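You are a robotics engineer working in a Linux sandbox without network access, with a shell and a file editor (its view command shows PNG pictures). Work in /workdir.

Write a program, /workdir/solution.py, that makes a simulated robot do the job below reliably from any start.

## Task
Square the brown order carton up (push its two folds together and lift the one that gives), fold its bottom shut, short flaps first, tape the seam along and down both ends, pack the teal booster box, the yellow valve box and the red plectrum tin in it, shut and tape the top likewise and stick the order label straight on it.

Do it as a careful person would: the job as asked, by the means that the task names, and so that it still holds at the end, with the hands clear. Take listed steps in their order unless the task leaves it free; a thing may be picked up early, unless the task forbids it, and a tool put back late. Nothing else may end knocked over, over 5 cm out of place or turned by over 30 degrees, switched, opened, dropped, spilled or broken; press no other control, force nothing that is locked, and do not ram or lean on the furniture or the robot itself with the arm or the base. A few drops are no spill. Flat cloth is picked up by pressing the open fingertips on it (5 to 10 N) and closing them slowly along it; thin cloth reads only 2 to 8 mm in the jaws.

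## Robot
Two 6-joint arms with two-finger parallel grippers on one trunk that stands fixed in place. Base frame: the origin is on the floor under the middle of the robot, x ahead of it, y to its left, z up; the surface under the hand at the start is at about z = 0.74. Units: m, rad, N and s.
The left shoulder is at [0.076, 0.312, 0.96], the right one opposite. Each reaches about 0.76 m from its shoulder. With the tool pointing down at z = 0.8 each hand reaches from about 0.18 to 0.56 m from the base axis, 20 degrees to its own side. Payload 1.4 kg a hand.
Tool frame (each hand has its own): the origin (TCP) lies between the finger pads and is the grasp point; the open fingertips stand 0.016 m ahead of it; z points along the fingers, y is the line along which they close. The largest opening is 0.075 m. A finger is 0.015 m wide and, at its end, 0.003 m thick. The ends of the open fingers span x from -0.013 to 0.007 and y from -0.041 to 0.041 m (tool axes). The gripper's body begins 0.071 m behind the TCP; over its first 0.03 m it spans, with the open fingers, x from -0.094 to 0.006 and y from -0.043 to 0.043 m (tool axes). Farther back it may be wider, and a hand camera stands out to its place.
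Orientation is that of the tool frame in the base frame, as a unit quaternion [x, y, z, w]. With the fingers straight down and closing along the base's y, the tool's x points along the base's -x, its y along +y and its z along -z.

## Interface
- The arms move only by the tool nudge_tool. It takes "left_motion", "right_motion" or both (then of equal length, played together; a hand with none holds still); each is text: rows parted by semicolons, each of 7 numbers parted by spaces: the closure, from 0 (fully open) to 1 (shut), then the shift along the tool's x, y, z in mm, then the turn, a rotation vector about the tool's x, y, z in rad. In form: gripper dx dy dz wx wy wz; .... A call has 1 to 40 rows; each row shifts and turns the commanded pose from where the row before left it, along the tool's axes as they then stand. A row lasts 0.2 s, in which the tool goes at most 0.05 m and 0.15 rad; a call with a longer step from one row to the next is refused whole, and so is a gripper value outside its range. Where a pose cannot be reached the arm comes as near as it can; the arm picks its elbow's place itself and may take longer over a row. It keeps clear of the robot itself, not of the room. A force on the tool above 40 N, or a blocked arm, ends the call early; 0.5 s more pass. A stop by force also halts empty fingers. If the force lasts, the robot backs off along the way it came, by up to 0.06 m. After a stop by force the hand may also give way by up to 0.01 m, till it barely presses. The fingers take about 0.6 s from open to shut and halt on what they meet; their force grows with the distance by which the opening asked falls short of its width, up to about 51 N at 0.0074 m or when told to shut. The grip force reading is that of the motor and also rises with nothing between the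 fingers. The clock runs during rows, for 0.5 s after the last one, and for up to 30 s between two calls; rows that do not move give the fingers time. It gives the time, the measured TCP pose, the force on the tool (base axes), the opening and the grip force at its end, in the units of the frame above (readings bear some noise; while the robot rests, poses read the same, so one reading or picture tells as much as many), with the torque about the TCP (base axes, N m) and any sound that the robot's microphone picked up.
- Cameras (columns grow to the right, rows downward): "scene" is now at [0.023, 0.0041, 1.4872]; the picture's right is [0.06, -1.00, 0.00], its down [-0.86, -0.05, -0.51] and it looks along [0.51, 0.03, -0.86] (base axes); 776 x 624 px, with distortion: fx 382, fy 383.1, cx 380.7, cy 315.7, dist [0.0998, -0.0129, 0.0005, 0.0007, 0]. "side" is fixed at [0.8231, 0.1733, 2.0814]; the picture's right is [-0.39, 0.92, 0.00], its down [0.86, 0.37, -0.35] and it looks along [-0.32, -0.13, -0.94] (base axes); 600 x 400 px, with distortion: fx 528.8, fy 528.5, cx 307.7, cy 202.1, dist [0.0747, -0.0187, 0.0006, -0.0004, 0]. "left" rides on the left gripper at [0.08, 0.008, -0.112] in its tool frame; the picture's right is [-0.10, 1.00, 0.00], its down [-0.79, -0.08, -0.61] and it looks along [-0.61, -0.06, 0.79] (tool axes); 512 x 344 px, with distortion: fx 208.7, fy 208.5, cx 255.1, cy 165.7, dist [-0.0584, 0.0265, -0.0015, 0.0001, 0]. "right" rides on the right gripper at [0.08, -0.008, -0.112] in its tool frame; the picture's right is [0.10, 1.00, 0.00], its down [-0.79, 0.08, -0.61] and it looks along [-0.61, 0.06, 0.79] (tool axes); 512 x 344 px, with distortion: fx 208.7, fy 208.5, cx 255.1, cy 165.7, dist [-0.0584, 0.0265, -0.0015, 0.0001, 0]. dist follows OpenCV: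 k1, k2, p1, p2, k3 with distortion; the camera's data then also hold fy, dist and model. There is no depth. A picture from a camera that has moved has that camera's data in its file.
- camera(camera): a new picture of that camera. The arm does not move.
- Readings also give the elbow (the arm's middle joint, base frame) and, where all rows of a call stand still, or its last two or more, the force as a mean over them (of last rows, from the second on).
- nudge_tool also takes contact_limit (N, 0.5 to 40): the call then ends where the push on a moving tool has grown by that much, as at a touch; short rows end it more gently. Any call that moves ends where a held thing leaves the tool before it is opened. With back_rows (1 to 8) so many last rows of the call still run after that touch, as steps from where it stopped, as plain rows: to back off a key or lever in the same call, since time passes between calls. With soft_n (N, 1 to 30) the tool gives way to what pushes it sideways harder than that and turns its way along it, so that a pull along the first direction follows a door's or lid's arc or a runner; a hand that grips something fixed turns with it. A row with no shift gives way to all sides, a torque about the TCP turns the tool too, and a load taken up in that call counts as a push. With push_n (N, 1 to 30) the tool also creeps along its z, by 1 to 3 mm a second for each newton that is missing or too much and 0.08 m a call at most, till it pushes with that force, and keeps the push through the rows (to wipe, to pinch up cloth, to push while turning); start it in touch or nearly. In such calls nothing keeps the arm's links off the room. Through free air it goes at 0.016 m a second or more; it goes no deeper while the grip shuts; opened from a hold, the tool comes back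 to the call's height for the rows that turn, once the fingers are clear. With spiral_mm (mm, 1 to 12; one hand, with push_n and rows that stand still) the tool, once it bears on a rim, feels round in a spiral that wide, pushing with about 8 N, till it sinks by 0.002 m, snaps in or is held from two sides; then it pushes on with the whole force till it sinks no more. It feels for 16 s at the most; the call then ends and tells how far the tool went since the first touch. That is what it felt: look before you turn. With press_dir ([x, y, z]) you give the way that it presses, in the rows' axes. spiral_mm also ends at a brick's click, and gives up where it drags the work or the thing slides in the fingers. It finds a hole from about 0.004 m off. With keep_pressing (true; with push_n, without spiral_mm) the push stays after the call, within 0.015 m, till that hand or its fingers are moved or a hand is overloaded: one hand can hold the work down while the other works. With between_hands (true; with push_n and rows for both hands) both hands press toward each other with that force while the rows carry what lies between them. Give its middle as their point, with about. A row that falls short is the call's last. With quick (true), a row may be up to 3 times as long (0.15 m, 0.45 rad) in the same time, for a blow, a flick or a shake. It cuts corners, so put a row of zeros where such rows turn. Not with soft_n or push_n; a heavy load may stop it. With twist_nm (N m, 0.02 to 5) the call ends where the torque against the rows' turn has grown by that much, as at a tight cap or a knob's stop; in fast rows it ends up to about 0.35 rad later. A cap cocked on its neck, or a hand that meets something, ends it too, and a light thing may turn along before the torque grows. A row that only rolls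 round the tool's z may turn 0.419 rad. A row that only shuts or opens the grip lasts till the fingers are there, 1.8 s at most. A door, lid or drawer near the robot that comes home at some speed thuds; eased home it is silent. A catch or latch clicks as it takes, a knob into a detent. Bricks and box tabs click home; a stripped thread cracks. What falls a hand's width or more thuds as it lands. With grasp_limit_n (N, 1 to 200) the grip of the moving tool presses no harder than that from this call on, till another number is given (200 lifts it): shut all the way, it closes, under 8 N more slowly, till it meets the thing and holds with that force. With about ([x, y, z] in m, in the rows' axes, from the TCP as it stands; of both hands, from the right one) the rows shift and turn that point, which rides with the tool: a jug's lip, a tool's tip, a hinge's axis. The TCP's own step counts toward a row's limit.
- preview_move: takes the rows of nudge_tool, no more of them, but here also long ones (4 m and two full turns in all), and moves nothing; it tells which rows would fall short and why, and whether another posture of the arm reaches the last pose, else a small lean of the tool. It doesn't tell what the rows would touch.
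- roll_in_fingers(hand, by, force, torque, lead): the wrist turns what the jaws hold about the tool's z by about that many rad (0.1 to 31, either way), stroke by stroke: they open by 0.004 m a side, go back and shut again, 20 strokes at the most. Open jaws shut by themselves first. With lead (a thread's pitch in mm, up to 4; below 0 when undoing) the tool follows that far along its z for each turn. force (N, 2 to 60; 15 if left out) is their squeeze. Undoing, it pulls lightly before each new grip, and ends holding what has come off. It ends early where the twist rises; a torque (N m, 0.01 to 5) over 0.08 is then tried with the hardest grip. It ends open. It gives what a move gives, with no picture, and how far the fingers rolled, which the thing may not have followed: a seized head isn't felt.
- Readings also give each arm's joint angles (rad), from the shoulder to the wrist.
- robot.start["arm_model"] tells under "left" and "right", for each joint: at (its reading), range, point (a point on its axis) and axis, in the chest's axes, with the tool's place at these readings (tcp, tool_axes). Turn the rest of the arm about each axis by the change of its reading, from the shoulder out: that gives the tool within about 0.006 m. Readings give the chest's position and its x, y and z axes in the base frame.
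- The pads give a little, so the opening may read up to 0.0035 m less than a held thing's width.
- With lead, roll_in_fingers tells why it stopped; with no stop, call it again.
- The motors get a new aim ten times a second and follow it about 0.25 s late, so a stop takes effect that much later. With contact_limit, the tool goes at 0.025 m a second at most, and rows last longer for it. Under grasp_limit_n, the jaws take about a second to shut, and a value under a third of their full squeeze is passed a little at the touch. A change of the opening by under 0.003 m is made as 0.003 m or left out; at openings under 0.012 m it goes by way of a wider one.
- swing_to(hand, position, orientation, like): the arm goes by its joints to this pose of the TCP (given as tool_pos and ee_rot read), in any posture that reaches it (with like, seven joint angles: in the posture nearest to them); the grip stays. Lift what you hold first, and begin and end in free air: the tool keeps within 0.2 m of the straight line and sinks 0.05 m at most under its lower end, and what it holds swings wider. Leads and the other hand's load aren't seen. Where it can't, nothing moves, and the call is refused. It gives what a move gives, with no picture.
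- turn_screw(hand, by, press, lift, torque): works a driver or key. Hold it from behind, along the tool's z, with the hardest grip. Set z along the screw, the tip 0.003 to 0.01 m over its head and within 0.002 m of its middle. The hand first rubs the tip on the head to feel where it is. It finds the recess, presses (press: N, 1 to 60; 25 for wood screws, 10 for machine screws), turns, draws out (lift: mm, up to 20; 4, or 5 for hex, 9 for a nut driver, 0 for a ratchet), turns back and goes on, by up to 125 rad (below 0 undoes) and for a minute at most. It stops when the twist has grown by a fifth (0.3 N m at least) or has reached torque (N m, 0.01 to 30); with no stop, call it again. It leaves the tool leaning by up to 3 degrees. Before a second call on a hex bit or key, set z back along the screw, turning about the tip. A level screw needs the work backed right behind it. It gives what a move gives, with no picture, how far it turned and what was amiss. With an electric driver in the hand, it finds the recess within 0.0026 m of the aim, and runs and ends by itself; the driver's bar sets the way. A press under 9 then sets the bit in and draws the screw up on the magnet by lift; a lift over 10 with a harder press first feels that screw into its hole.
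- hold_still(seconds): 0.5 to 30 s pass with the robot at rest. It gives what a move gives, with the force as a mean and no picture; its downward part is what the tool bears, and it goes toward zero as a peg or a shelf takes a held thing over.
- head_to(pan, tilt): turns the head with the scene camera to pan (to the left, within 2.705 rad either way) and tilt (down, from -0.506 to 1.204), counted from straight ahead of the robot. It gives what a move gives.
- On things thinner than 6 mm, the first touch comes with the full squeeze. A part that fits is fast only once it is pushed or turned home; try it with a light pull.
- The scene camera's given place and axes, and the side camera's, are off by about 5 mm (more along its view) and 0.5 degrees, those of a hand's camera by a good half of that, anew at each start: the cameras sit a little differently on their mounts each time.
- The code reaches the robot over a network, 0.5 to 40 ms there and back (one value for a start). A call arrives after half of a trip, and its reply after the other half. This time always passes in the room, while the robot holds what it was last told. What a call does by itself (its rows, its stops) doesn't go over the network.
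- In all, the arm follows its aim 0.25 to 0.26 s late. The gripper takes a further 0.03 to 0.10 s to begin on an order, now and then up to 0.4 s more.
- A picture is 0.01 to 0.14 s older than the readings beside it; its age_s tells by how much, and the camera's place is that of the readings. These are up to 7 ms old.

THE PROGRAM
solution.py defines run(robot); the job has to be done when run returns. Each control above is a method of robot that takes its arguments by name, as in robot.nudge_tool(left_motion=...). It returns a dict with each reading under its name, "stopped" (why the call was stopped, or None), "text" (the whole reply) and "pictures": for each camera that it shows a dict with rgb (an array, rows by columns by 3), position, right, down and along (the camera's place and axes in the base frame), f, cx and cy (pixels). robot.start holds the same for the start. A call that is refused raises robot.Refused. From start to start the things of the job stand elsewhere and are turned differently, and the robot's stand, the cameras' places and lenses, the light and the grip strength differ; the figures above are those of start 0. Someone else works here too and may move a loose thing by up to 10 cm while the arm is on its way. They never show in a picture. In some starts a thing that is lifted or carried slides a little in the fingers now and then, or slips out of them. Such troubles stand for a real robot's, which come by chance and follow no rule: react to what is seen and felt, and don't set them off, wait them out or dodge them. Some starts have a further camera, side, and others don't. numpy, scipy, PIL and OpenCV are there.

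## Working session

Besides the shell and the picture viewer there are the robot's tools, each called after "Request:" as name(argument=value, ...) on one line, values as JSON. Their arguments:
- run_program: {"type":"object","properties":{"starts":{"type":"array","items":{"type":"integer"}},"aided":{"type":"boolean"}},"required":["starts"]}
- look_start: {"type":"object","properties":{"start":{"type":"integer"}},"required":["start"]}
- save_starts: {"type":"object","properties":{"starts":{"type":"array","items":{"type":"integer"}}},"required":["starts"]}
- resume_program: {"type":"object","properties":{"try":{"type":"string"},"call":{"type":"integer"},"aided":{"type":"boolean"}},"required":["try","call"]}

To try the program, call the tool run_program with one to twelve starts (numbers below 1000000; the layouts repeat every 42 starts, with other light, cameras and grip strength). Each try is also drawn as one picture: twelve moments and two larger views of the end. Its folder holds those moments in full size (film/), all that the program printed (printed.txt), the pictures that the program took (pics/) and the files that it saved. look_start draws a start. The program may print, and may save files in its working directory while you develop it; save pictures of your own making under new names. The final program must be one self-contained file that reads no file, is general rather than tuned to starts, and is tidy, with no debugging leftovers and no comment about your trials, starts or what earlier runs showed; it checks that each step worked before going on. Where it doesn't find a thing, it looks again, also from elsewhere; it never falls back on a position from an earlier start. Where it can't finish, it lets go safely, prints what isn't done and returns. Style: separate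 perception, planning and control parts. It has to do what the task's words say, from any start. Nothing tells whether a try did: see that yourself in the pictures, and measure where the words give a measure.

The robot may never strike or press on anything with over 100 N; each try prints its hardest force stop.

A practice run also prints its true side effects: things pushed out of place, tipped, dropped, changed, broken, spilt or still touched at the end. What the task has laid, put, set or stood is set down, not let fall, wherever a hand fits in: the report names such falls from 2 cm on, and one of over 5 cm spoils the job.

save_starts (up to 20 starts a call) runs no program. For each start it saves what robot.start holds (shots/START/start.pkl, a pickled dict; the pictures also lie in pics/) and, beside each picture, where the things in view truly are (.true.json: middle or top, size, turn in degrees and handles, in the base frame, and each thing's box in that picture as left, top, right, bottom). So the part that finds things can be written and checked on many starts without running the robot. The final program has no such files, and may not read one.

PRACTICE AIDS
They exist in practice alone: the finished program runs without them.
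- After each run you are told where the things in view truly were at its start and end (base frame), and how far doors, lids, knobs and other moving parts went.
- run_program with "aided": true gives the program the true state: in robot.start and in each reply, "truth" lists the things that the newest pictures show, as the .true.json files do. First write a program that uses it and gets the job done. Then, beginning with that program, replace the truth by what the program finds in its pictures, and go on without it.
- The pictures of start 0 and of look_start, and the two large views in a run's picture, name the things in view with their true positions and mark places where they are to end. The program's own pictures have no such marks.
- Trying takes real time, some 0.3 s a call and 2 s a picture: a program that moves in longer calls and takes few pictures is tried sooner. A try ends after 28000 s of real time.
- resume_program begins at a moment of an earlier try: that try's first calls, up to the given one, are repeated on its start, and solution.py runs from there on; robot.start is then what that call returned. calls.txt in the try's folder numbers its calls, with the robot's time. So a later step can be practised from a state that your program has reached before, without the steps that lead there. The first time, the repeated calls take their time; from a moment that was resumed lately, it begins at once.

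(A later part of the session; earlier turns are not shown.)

View /workdir/tmp/a.png

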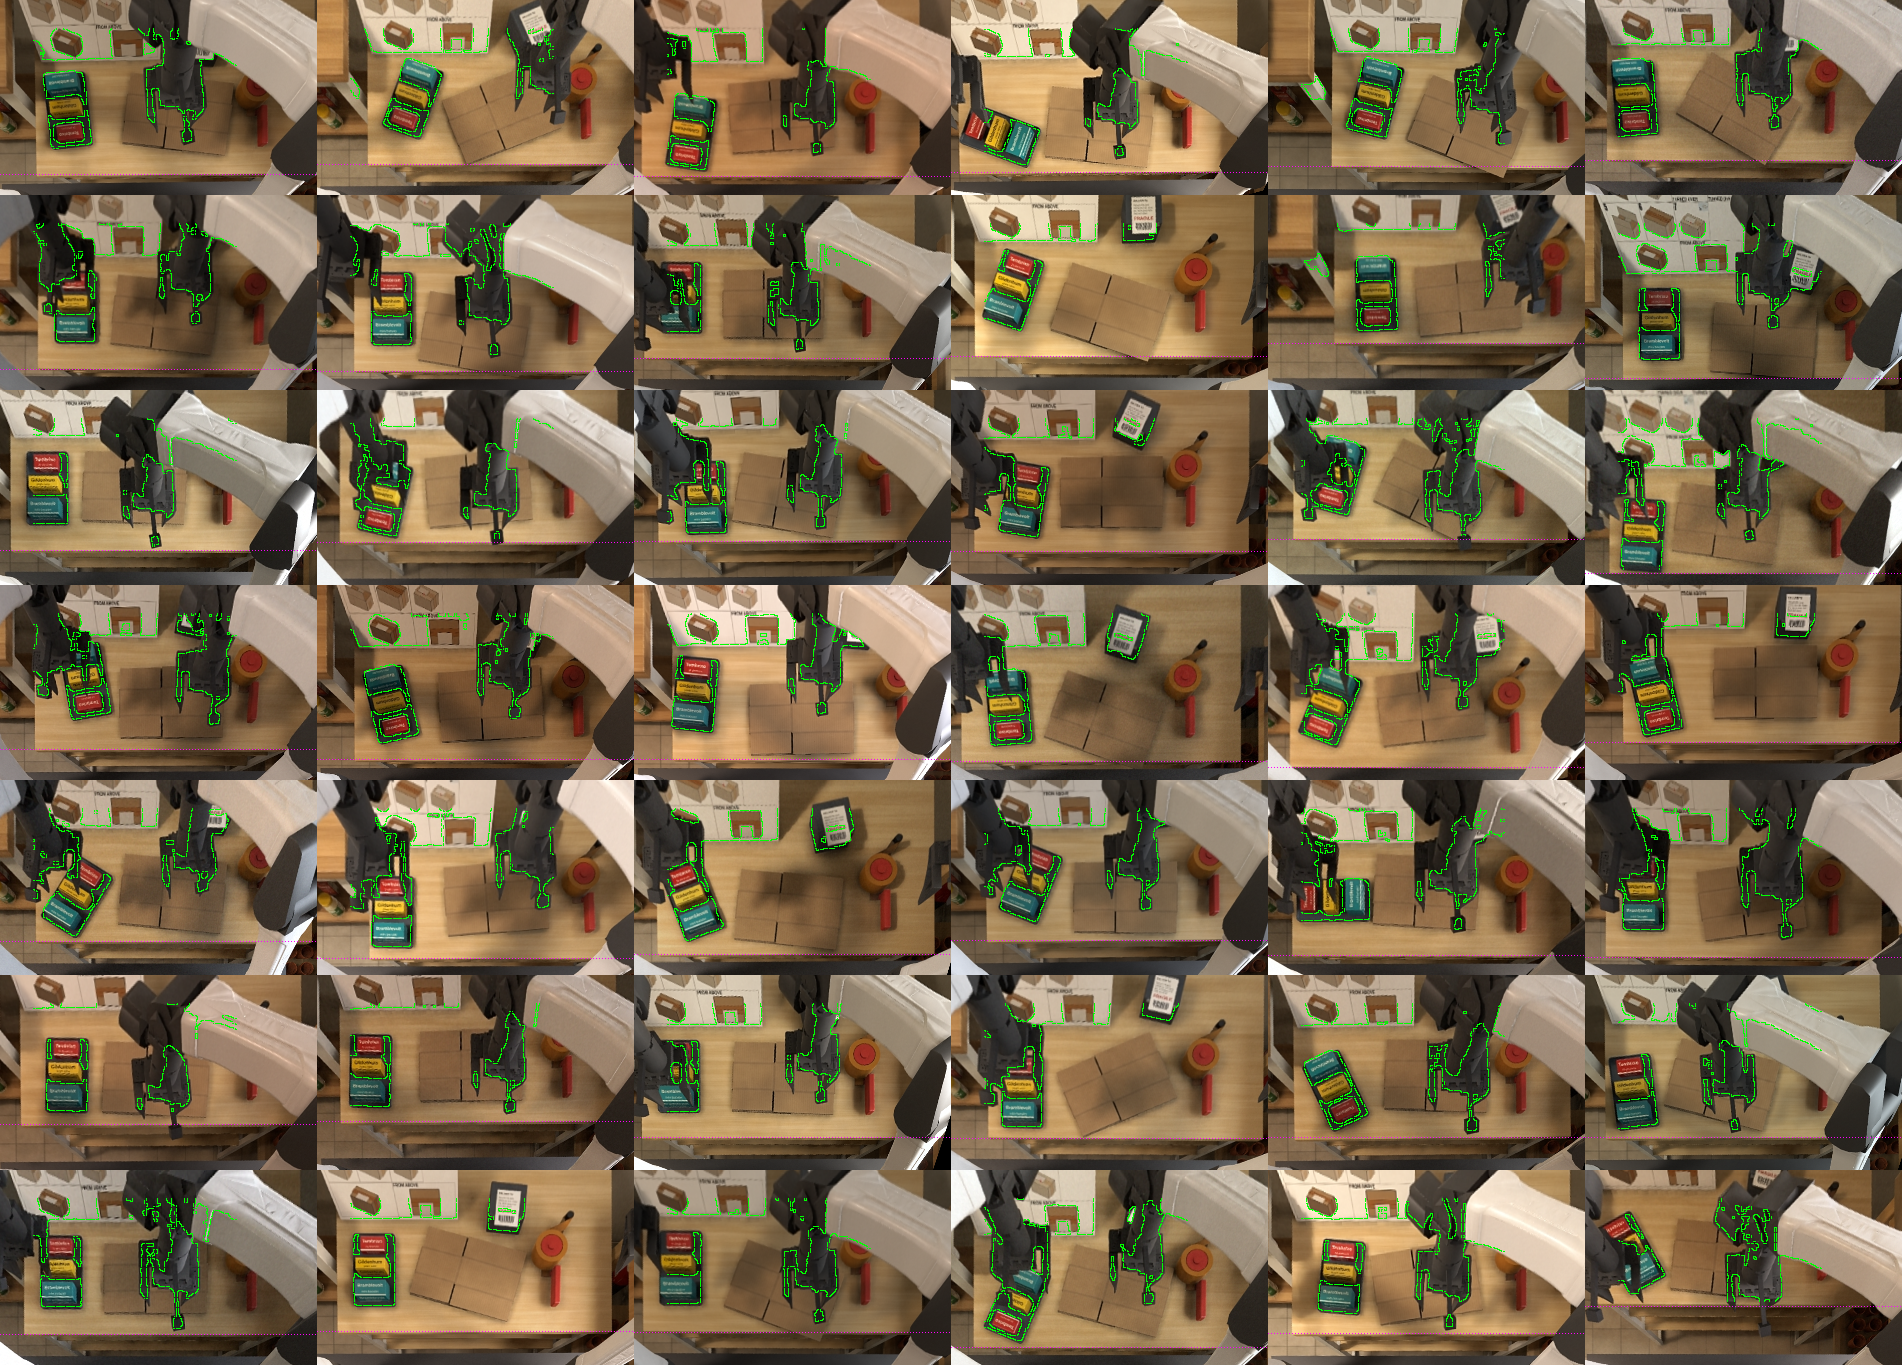

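```bash
cd /workdir; ls; ls dev; cat dev/core.py
```

```text
dev
pics
runs
shots
solution.py
start0
tmp
aid.py
core.py
core_v1.py
e1.py
e10.py
e11.py
e12.py
e13.py
e14.py
e15.py
e16.py
e17.py
e18.py
e19.py
e2.py
e20.py
e21.py
e22.py
e23.py
e24.py
e25.py
e26.py
e27.py
e28.py
e29.py
e3.py
e30.py
e31.py
e32.py
e33.py
e34.py
e35.py
e36.py
e37.py
e38.py
e39.py
e4.py
e5.py
e6.py
e7.py
e8.py
e9.py
fric.py
kin.py
lg.py
lg2.py
lib0.py
lib1.py
mk.py
mk2.py
mont.py
s1.py
s2.py
s3.py
s4.py
stiff.py
stiff2.py
things.py
vision.py
import itertools
import re

import cv2
import numpy as np
from scipy.spatial.transform import Rotation

# ======================================================================================
# Geometry
# ======================================================================================
X, Y, Z = np.eye(3)
ZERO = np.zeros(3)
HANDS = ('left', 'right')
TABLE = 0.74


def sin(deg):
    return np.sin(np.radians(deg))


def cos(deg):
    return np.cos(np.radians(deg))


def unit(v):
    return np.asarray(v, float) / np.linalg.norm(v)


def heading(deg):
    return np.array([cos(deg), sin(deg), 0.0])


def bearing(v):
    return float(np.degrees(np.arctan2(v[1], v[0])))


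def wrap(deg, period=360):
    return (deg + period / 2) % period - period / 2


def turn(axis, deg):
    return Rotation.from_rotvec(unit(axis) * np.radians(deg)).as_matrix()


def rotvec(R):
    return Rotation.from_matrix(R).as_rotvec()


def axes(z, x=None, y=None):
    """The rotation with this z axis whose x (or y) axis lies nearest to the given one."""
    z = unit(z)
    x = np.cross(y, z) if x is None else np.asarray(x, float)
    x = unit(x - z * (x @ z))
    return np.column_stack([x, np.cross(z, x), z])


def pose(p, R=np.eye(3)):
    T = np.eye(4)
    T[:3, :3], T[:3, 3] = R, p
    return T


def flat_pose(x, y, deg, z=TABLE):
    return pose([x, y, z], turn(Z, deg))


def yaw_of(T):
    return bearing(T[:3, 0])


def inv(T):
    return pose(-T[:3, :3].T @ T[:3, 3], T[:3, :3].T)


def at(T, p):
    return np.asarray(p, float) @ T[:3, :3].T + T[:3, 3]


def shifted(T, d):
    return pose(T[:3, 3] + d, T[:3, :3])


def blend(A, B, f):
    spin = Rotation.from_rotvec(f * rotvec(A[:3, :3].T @ B[:3, :3])).as_matrix()
    return pose(A[:3, 3] + f * (B[:3, 3] - A[:3, 3]), A[:3, :3] @ spin)


def apart(A, B):
    """Distance and angle (degrees) between two poses."""
    return np.linalg.norm(A[:3, 3] - B[:3, 3]), np.degrees(np.linalg.norm(rotvec(A[:3, :3].T @ B[:3, :3])))


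def near(A, B, distance, angle):
    return bool(np.all(np.array(apart(A, B)) < (distance, angle)))


def corners(low, high):
    return np.array([[x, y, z] for x in (low[0], high[0]) for y in (low[1], high[1]) for z in (low[2], high[2])])


def steps_between(A, B, step, spin):
    distance, angle = apart(A, B)
    return max(1, int(np.ceil(max(distance / step, np.radians(angle) / spin))))


# ======================================================================================
# The robot's arms
# ======================================================================================
LOW = np.array([-2.583, -1.536, 0.40, -1.536, 0.035, -2.059])
HIGH = np.array([3.019, 2.059, 3.054, 1.536, 3.107, 2.059])
UPPER_ARM, FOREARM, ELBOW_CRANK = 0.264, 0.25224, 0.24018
STIFFNESS = np.array([80.0, 80.0, 80.0, 10.0, 10.0, 10.0])         # N m / rad
JOINT_LAG = np.array([0.0055, 0.015, 0.0145, 0.015, 0.0145, 0.012])  # rad lost to friction
JOINT_SAG = np.array([0.0, 0.002, 0.003, 0.0, 0.0, 0.0])
JOINT_DOUBT = np.array([0.6, 1.2, 1.2, 0.15, 0.15, 0.12])           # N m of friction
JAWS = 0.075
NAIL = np.array([-0.003, 0.0, 0.016])                              # middle of the fingertips, tool frame


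def side(hand):
    return 1 if hand == 'right' else -1


def shoulder(hand):
    return np.array([0.06, -0.3 * side(hand), 0.9601])


def solve(hand, T):
    """Joint angles for a tool pose, and by how much they stay within the limits."""
    s, x, z = side(hand), T[:3, 0], T[:3, 2]
    rel = T[:3, 3] - 0.1663 * z - 0.044 * x - shoulder(hand)
    azimuth = np.arctan2(rel[1], rel[0])
    out, across = heading(np.degrees(azimuth)), heading(np.degrees(azimuth) + 90)
    yaw, pitch = np.arcsin(np.clip(z @ across, -1, 1)), np.arctan2(-z[2], z @ out)
    x0 = np.cross(across, out * np.cos(pitch) - Z * np.sin(pitch))
    roll = np.arctan2(x @ np.cross(z, x0), x @ x0)
    r, up = np.hypot(rel[0], rel[1]) - 0.02 - 0.074 * np.cos(pitch), rel[2] + 0.074 * np.sin(pitch)
    a, b, span = UPPER_ARM, FOREARM, np.hypot(r, up)
    d = np.clip(span, 0.02, a + b - 1e-6)
    q2 = np.arctan2(r, up) - np.arccos(np.clip((a * a + d * d - b * b) / (2 * a * d), -1, 1))
    q3 = np.pi - np.arccos(np.clip((a * a + b * b - d * d) / (2 * a * b), -1, 1)) + ELBOW_CRANK
    q = np.array([s * azimuth, q2, q3, pitch - q2 - q3 + np.pi / 2, np.pi / 2 - s * yaw, s * roll])
    return q, min((q - LOW).min(), (HIGH - q).min(), (a + b - span - 0.005) * 8)


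def chain(hand, q):
    """The tool pose, a point on each joint's axis, and those axes."""
    s = side(hand)
    out, across = heading(np.degrees(s * q[0])), heading(np.degrees(s * q[0]) + 90)

    def pitched(angle):
        return out * np.cos(angle) - Z * np.sin(angle)

    base = shoulder(hand)
    second = base + 0.02 * out
    elbow = second + UPPER_ARM * pitched(q[1] - np.pi / 2)
    fourth = elbow + FOREARM * pitched(q[1] + q[2] - np.pi / 2 - ELBOW_CRANK)
    d = pitched(q[1] + q[2] + q[3] - np.pi / 2)
    wrist, yaw = fourth + 0.074 * d, -s * (q[4] - np.pi / 2)
    z, x0 = d * np.cos(yaw) + across * np.sin(yaw), np.cross(across, d)
    x = x0 * np.cos(s * q[5]) + np.cross(z, x0) * np.sin(s * q[5])
    tool = pose(wrist + 0.1663 * z + 0.044 * x, np.column_stack([x, np.cross(z, x), z]))
    return tool, np.array([base, second, elbow, fourth, wrist, wrist]), np.array([s * Z, across, across, across, s * x0, s * z])


def forward(hand, q):
    return chain(hand, q)[0]


def jacobian(hand, q, point=ZERO):
    """Of a point given in the tool frame."""
    tool, points, joint_axes = chain(hand, q)
    return np.vstack([np.cross(joint_axes, at(tool, point) - points).T, joint_axes.T])


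def pointing(towards, pitch):
    """The tool pointing this way over the table and so many degrees downward, with its camera underneath."""
    return axes(cos(pitch) * towards - sin(pitch) * Z, x=-sin(pitch) * towards - cos(pitch) * Z)


def reach(hand, places, R, point=NAIL):
    """The least margin to the joint limits with a point of the tool at these places."""
    return min(solve(hand, pose(p - R @ point, R))[1] for p in np.atleast_2d(places))


def eased(hand, places, R, point=NAIL, margin=0.08):
    """The orientation, tipped forward or back as little as the arm needs to reach all these places."""
    across = np.cross(np.mean(np.atleast_2d(places), axis=0) - shoulder(hand), Z)
    options = [turn(across, deg) @ R for deg in sorted(range(-20, 46, 2), key=abs)]
    for option in options:
        if reach(hand, places, option, point) >= margin:
            return option
    return max(options, key=lambda option: reach(hand, places, option, point))


class Goal:
    """A tool pose, with the force that the tool is to put on its work at a point of the tool."""

    def __init__(self, T, force=ZERO, point=NAIL, torque=ZERO):
        self.T = T
        self.wrench = np.concatenate([force, np.cross(T[:3, :3] @ point, force) + torque])

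    @classmethod
    def of(cls, goal):
        return goal if isinstance(goal, cls) else cls(goal)

    def towards(self, other, f):
        wrench = self.wrench + f * (other.wrench - self.wrench)
        return Goal(blend(self.T, other.T, f), wrench[:3], ZERO, wrench[3:])

    def shifted(self, d):
        return Goal(shifted(self.T, d), self.wrench[:3], ZERO, self.wrench[3:])


def touch(place, R, force=ZERO, point=NAIL):
    """The goal that brings a point of the tool to a place."""
    return Goal(pose(place - R @ point, R), force, point)


class Arms:
    """Drives both arms. The joints are springs with friction, so the command leads each goal by the
    deflection that its force, the load in the hand and the friction will cause."""

    def __init__(self, robot):
        self.robot, self.state = robot, robot.start
        self.aim, self.goal, self.slack, self.trim = {}, {}, {}, {}
        self.opening = {h: JAWS for h in HANDS}
        self.load = {h: (0.0, ZERO) for h in HANDS}
        self.sounds = []
        for hand in HANDS:
            self._take_over(hand, self.pose(hand))

    def _take_over(self, hand, T):
        self.aim[hand], self.goal[hand] = T, Goal(T)
        self.slack[hand], self.trim[hand] = np.zeros(6), np.zeros(6)

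    def pose(self, hand):
        return pose(self.state[hand + '_tool_pos'], Rotation.from_quat(self.state[hand + '_ee_rot']).as_matrix())

    def tip(self, hand, point=NAIL):
        return at(self.pose(hand), point)

    def width(self, hand):
        return self.state[hand + '_width']

    def _command(self, hand, goal):
        q, before = solve(hand, goal.T)[0], solve(hand, self.goal[hand].T)[0]
        self.goal[hand] = goal
        self.slack[hand] = np.clip(self.slack[hand] + (q - before) / 0.004, -1, 1)
        weight, centre = self.load[hand]
        torque = jacobian(hand, q).T @ goal.wrench + jacobian(hand, q, centre)[2] * weight
        q = q + torque / STIFFNESS + JOINT_LAG * self.slack[hand] - JOINT_SAG + self.trim[hand]
        return forward(hand, np.clip(q, LOW + 0.02, HIGH - 0.02))

    def _play(self, paths, **options):
        """Sends goals, one a row. False if a force or a block ended the motion."""
        rows = {h: [] for h in paths}
        for goals in zip(*paths.values()):
            aims = {h: self._command(h, g) for h, g in zip(paths, goals)}
            n = max(steps_between(self.aim[h], aims[h], 0.048, 0.145) for h in paths)
            for h in paths:
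                way = [blend(self.aim[h], aims[h], i / n) for i in range(n + 1)]
                for A, B in zip(way, way[1:]):
                    D = inv(A) @ B
                    row = (1 - self.opening[h] / JAWS, *D[:3, 3] * 1000, *rotvec(D[:3, :3]))
                    rows[h].append(' '.join('%.5f' % v for v in row))
                self.aim[h] = aims[h]
        for i in range(0, len(rows[h]), 40):
            self.state = self.robot.nudge_tool(**{h + '_motion': ';'.join(r[i:i + 40]) for h, r in rows.items()}, **options)
            self.sounds += [sound for sound in ('rip', 'snap', 'thud') if re.search(r'heard:.*\b' + sound, self.state['text'])]
            if self.state['stopped']:
                for h in HANDS:
                    self._take_over(h, self.pose(h))
                return False
        return True

    def move(self, step=0.03, spin=0.12, rest=0, **ways):
        """Straight lines through each hand's goals; both hands reach their n-th goal together."""
        given = {h: ways.pop(h) for h in HANDS if h in ways}
        given = {h: [Goal.of(g) for g in (w if isinstance(w, list) else [w])] for h, w in given.items()}
        paths = {h: [self.goal[h]] for h in given}
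        for k in range(max(map(len, given.values()))):
            legs = {h: (paths[h][-1], w[min(k, len(w) - 1)]) for h, w in given.items()}
            n = max(max(steps_between(a.T, b.T, step, spin), int(np.ceil(np.linalg.norm((a.wrench - b.wrench)[:3]) / 3)))
                    for a, b in legs.values())
            for h, (a, b) in legs.items():
                paths[h] += [a.towards(b, (i + 1) / n) for i in range(n)]
        return self._play({h: p[1:] + p[-1:] * rest for h, p in paths.items()}, **ways)

    def both(self, stages, **options):
        return self.move(**{h: [stage[h] for stage in stages] for h in HANDS}, **options)

    def swing(self, step=0.045, **goals):
        """Through free air, joint by joint."""
        ends = {h: (solve(h, self.goal[h].T)[0], solve(h, Goal.of(g).T)[0]) for h, g in goals.items()}
        n = 1 + int(max(np.abs(b - a).max() for a, b in ends.values()) / 0.09)
        ways = {h: [forward(h, a + (b - a) * i / n) for i in range(1, n)] + [goals[h]] for h, (a, b) in ends.items()}
        self.move(step=step, spin=0.14, rest=1, **ways)
        for hand in goals:
            goal = Goal.of(goals[hand]).T
            if not near(self.pose(hand), goal, 0.025, 10):
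                self._swing_by_robot(hand, goal)

    def _swing_by_robot(self, hand, T):
        """Lets the robot find the way where it would not follow the rows; this also makes its aim known again."""
        try:
            self.state = self.robot.swing_to(hand=hand, position=list(T[:3, 3]),
                                             orientation=list(Rotation.from_matrix(T[:3, :3]).as_quat()))
        except self.robot.Refused:
            T = None
        self._take_over(hand, self.pose(hand) if T is None or self.state['stopped'] else T)

    def shift(self, step=0.03, **offsets):
        """Moves on from the last goals, without their forces."""
        return self.move(step=step, **{h: shifted(self.goal[h].T, d) for h, d in offsets.items()})

    def jaws(self, rest=1, grasp_limit_n=None, **openings):
        self.opening.update(openings)
        options = {'grasp_limit_n': grasp_limit_n} if grasp_limit_n else {}
        return self._play({h: [self.goal[h]] * rest for h in openings}, **options)

    def wait(self, seconds):
        self.state = self.robot.hold_still(seconds=seconds)

    def insist(self, hand, gain=0.8, most=(0.06, 0.06, 0.06, 0.2, 0.2, 0.1)):
        """Adds what the joints still lack to the commands that follow."""
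        lack = solve(hand, self.goal[hand].T)[0] - solve(hand, self.pose(hand))[0]
        self.trim[hand] = np.clip(self.trim[hand] + gain * lack, -np.array(most), most)

    def strive(self, within=0.004, rounds=3, step=0.012, **goals):
        """Goes to the goals against something that yields, pushing harder for as long as a tip falls short."""
        self.move(step=step, rest=1, **goals)
        for _ in range(rounds):
            short = max(np.linalg.norm(self.miss(h)) for h in goals)
            for hand in goals:
                self.insist(hand)
            if short < within:
                return True
            self.move(rest=1, **goals)
        return False

    def relax(self):
        self.trim = {h: np.zeros(6) for h in HANDS}

    def miss(self, hand, point=NAIL):
        """Where the point is, from where it should be."""
        return self.tip(hand, point) - at(self.goal[hand].T, point)

    def force(self, hand, point=NAIL):
        """What the hand puts on its work at that point, judged by how far the joints lag."""
        q = solve(hand, self.pose(hand))[0]
        weight, centre = self.load[hand]
        lag = solve(hand, self.aim[hand])[0] - q - 0.7 * JOINT_LAG * self.slack[hand] + JOINT_SAG
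        torque = STIFFNESS * lag - jacobian(hand, q, centre)[2] * weight
        return np.linalg.lstsq(jacobian(hand, q, point)[:3].T / JOINT_DOUBT[:, None], torque / JOINT_DOUBT, rcond=None)[0]
```

```bash
cd /workdir; cat dev/things.py dev/vision.py dev/aid.py dev/mk2.py
```

```text
# ======================================================================================
# The things of the job
# ======================================================================================
# The carton's frame lies on the table, x along the long walls. Its origin is under the middle of the
# carton, or of the lower long wall while the carton is still flat or lies as a tube.
LENGTH, WIDTH, HEIGHT, FLAP, BOARD = 0.22, 0.15, 0.10, 0.075, 0.0035
END, FLANK = LENGTH / 2 + BOARD, WIDTH / 2 + BOARD         # from the middle to the outer faces
BOTTOM_UP, UPRIGHT = 0.1775, 0.105                         # height of the upper long flaps' hinges
FLOOR = 0.008                                              # height of the upright carton's floor

# The gun's frame is in the middle of its handle, x towards its head, z up while it lies on the table.
GUN_LEVEL, GUN_WEIGHT = TABLE + 0.029, 4.0
GUN_BALANCE = np.array([0.11, 0.01, 0.0])
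ROLL, ROLL_RADIUS = np.array([0.1295, 0.026, 0.0]), 0.0535
ROLLER, ROLLER_RADIUS = np.array([0.2355, -0.0335, 0.0]), 0.012
TAIL = 0.055                                               # of tape down each end wall

# Items and label have their frames in their middles, x along their length (away from the robot, for the label).
ITEMS = {'red plectrum tin': np.array([0.085, 0.052, 0.022]),
         'teal booster box': np.array([0.105, 0.055, 0.042]),
         'yellow valve box': np.array([0.100, 0.040, 0.040])}
TRAY_LEVEL = TABLE + 0.004
LABEL, LABEL_LEVEL = np.array([0.114, 0.076, 0.0]), TABLE + 0.075


class Failed(Exception):
    """A step could not be done."""


# ======================================================================================
# Perception
# ======================================================================================
class Picture:
    """A camera's picture and the geometry that it was taken with."""

    def __init__(self, shot):
        self.rgb = np.ascontiguousarray(shot['rgb'])
        self.position = np.array(shot['position'], float)
        self.axes = np.column_stack([shot['right'], shot['down'], shot['along']])
        self.focal = np.array([shot['f'], shot.get('fy', shot['f'])])
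        self.centre = np.array([shot['cx'], shot['cy']])
        self.dist = np.array(shot.get('dist', np.zeros(5)), float)

    def project(self, points):
        local = (points - self.position) @ self.axes
        depth = np.maximum(local[..., 2], 1e-3)
        x, y = np.clip(local[..., 0] / depth, -2, 2), np.clip(local[..., 1] / depth, -2, 2)
        k1, k2, p1, p2, k3 = self.dist
        r2 = x * x + y * y
        gain = 1 + r2 * (k1 + r2 * (k2 + r2 * k3))
        bent = np.stack([x * gain + 2 * p1 * x * y + p2 * (r2 + 2 * x * x), y * gain + p1 * (r2 + 2 * y * y) + 2 * p2 * x * y], -1)
        return bent * self.focal + self.centre

    def plan_view(self, xs, ys, level):
        """The colours that the points of a level grid have in the picture; rows go with x, columns with y."""
        grid = np.stack(np.meshgrid(xs, ys, [level], indexing='ij'), -1)[:, :, 0]
        pixels = self.project(grid).astype(np.float32)
        return cv2.remap(self.rgb, pixels[..., 0], pixels[..., 1], cv2.INTER_LINEAR).astype(np.float32)


def find_table_edge(picture):
    """How far ahead the table begins: the farthest strong step from dark to light that runs all along."""
    xs = np.arange(0.14, 0.42, 0.002)
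    light = np.log(picture.plan_view(xs, np.arange(-0.45, 0.25, 0.004), TABLE)[..., 0] + 10)
    steps = np.median(light[6:] - light[:-6], axis=1)
    strong = np.flatnonzero(steps > 0.5 * steps.max())
    return xs[3 + strong[-1]] - 0.004


def find_clutter(picture, edge):
    """Points round whatever stands on the table and is less brown than it."""
    xs, ys = np.arange(edge + 0.015, 0.75, 0.004), np.arange(-0.33, 0.40, 0.004)
    colours = cv2.blur(picture.plan_view(xs, ys, TABLE), (3, 3))
    blueness = (colours[..., 2] + 3) / (colours[..., 0] + 3)
    other = (blueness > 1.45 * np.percentile(blueness, 30)).astype(np.uint8)
    other = cv2.morphologyEx(other, cv2.MORPH_OPEN, np.ones((3, 3), np.uint8))
    rows, columns = np.nonzero(other - cv2.erode(other, np.ones((3, 3), np.uint8)))
    return np.column_stack([xs[rows], ys[columns]])

import pickle
np.set_printoptions(precision=3, suppress=True, linewidth=200)
LOG=[]
def _logged(f):
    def g(s,*a,**k):
        if f.__name__=='_play':
            for h,p in a[0].items():
                m=min(p,key=lambda g:solve(h,g.T)[1]); q,v=solve(h,m.T)
                if v<0: print('  ! reach',h,round(v,3),q)
        r=f(s,*a,**k)
        extra=s.state['stopped'] or s.state['text'].split('t: ')[0]
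        if extra: print('  !',extra[:200])
        LOG.append(dict(t=s.state['t'],arms=pickle.dumps({k:({h:(g.T,g.wrench) for h,g in v.items()} if k=='goal' else v) for k,v in s.__dict__.items() if k not in('robot','state')},0),state={k:v for k,v in s.state.items() if k not in('pictures','text','truth')}))
        return r
    return g
Arms._play=_logged(Arms._play); Arms.wait=_logged(Arms.wait)
def restore(A,blob):
    d=pickle.loads(blob); d['goal']={h:Goal(T,w[:3],ZERO,w[3:]) for h,(T,w) in d['goal'].items()}; A.__dict__.update(d)
def truth(rep): return {t['name'].replace('brown order carton','C'):t for t in rep['truth']}
def cstate(A,tag,cam='scene'):
    T=truth(A.robot.camera(camera=cam)); c=T.get('C',{})
    print(tag,'t',A.state['t'],c.get('centre'),c.get('yaw'),c.get('tilt'),' '.join('%s%s=%.0f'%(k.split()[1][0],k.split()[2][0],v['now']) for k,v in sorted(T.items()) if k.startswith('C ') and 'now' in v and abs(v['now'])>2.5 and k not in('C back wall','C right wall')),'miss',*[(A.miss(h)*1000).round().astype(int) for h in HANDS])
    LOG.append(dict(t=A.state['t'],tag=tag,truth=T)); return T
L,W,H,FL,TH=.22,.15,.10,.075,.0035
def flap_grip(phi,psi,sg=-1,d0=0.052):
    d=-Y*cos(phi)-Z*sin(phi); n=np.cross(d,X)
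    return pose(np.array([0,-H/2,W/2+TH/2])+d0*d,axes(turn(n,psi)@-d,y=sg*n))
def standing(T):
    t=heading(T['C']['yaw']); n=np.cross(Z,t); C=np.array(T['C']['centre'])+0.0768*n; C[2]=0.9165; return C,t,n
ROLLER=np.array([.2355,-.0335,0]); ROLL=np.array([.1295,.026,0])
def gun_grip(gx,psi,rev): return pose([gx,0,0],axes([sin(psi),0,-cos(psi)],y=[0,-1.0 if rev else 1.0,0]))
def gun_at(c,T,lam):
    x=-sin(lam)*T-cos(lam)*Z; y=-cos(lam)*T+sin(lam)*Z
    R=np.column_stack([x,y,np.cross(x,y)]); return pose(c-R@ROLLER,R)
def sync(A,h,G):
    A.state=A.robot.swing_to(hand=h,position=list(G[:3,3]),orientation=list(Rotation.from_matrix(G[:3,:3]).as_quat())); A._take_over(h,G)
FRIC=np.array([.6,1.2,1.2,.15,.15,.12])
def push(A,h,point=NAIL):
    q=solve(h,A.pose(h))[0]; w,c=A.load[h]
    tau=STIFFNESS*(solve(h,A.aim[h])[0]-q-JOINT_LAG*A.slack[h]*0.7+JOINT_SAG)-jacobian(h,q,c)[2]*w
    return np.linalg.lstsq(jacobian(h,q,point)[:3].T/FRIC[:,None],tau/FRIC,rcond=None)[0]
COM=np.array([0.11,0.01,0])
def gstate(A,tag,grip,C,Tv,cam='scene'):
    T=truth(A.robot.camera(camera=cam)); c=T.get('C',{}); g=T.get('red tape gun',{}); N=np.cross(Z,Tv); F=np.array([Tv,N,Z])
    G=A.pose('right')@inv(grip); rp=at(inv(grip),ROLLER)
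    txt=[l for l in A.state['text'].split('\n') if not l.startswith(('left','right','t:','chest','head'))]
    print(tag,A.state['t'],'roller',(F@(at(G,ROLLER)-C)*1000).round(),'lam %.0f'%np.degrees(np.arctan2(-G[:3,0]@Tv,-G[2,0])),'F',(F@push(A,'right',rp)).round(1),'L',(F@push(A,'left')).round(1),'gunerr',None if not g else (F@(np.array(g['centre'])-at(G,[.094,.017,0]))*1000).round(),'C',c.get('centre'),c.get('yaw'),c.get('tilt'),
      ' '.join('%s%s=%.0f'%(k.split()[1][0],k.split()[2][0],v['now']) for k,v in sorted(T.items()) if k.startswith(('C front','C back')) and 'flap' in k and abs(v['now'])>2.5),[k for k in T if 'tape' in k and 'gun' not in k],txt or '')
    LOG.append(dict(t=A.state['t'],tag=tag,truth=T)); return T
def upright(T):
    c=T['C inside']; t=heading(c['yaw']); t=t*np.sign(t@X+.3*(t@-Y)); return np.array([*c['top'][:2],0.]),t,np.cross(Z,t)
"""mk2.py exp.py [try [call]] : core + aid + exp -> solution.py, with the arms' state of that moment embedded"""
import sys,pickle,glob
exp=sys.argv[1]; extra='RESUME=None\n'
if len(sys.argv)>2:
    d=glob.glob('/workdir/runs/%s*'%sys.argv[2])[0]
    calls=[l.split() for l in open(d+'/calls.txt') if l[0].isdigit()]
    moves=[c for c in calls if c[3]!='camera']
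    a=sys.argv[3] if len(sys.argv)>3 else None
    c=moves[-1] if a is None else min(moves,key=lambda c:abs(float(c[1])-float(a[1:]))) if a[0]=='t' else [c for c in moves if int(c[0])<=int(a)][-1]
    l=min([l for l in pickle.load(open(d+'/log.pkl','rb')) if 'arms' in l],key=lambda l:abs(l['t']-float(c[1])))
    assert abs(l['t']-float(c[1]))<0.11,(l['t'],c)
    extra='RESUME=%r\n'%l['arms']
    print('resume',d.split('/')[-1],'call',c[0])
run='''
def run(robot):
    A=Arms(robot)
    if RESUME: restore(A,RESUME)
    try: job(A,robot)
    finally: pickle.dump(LOG,open('log.pkl','wb'))
'''
open('/workdir/solution.py','w').write(''.join(open('/workdir/dev/'+f).read() for f in ('core.py','aid.py'))+extra+open('/workdir/dev/'+exp).read()+run)
```

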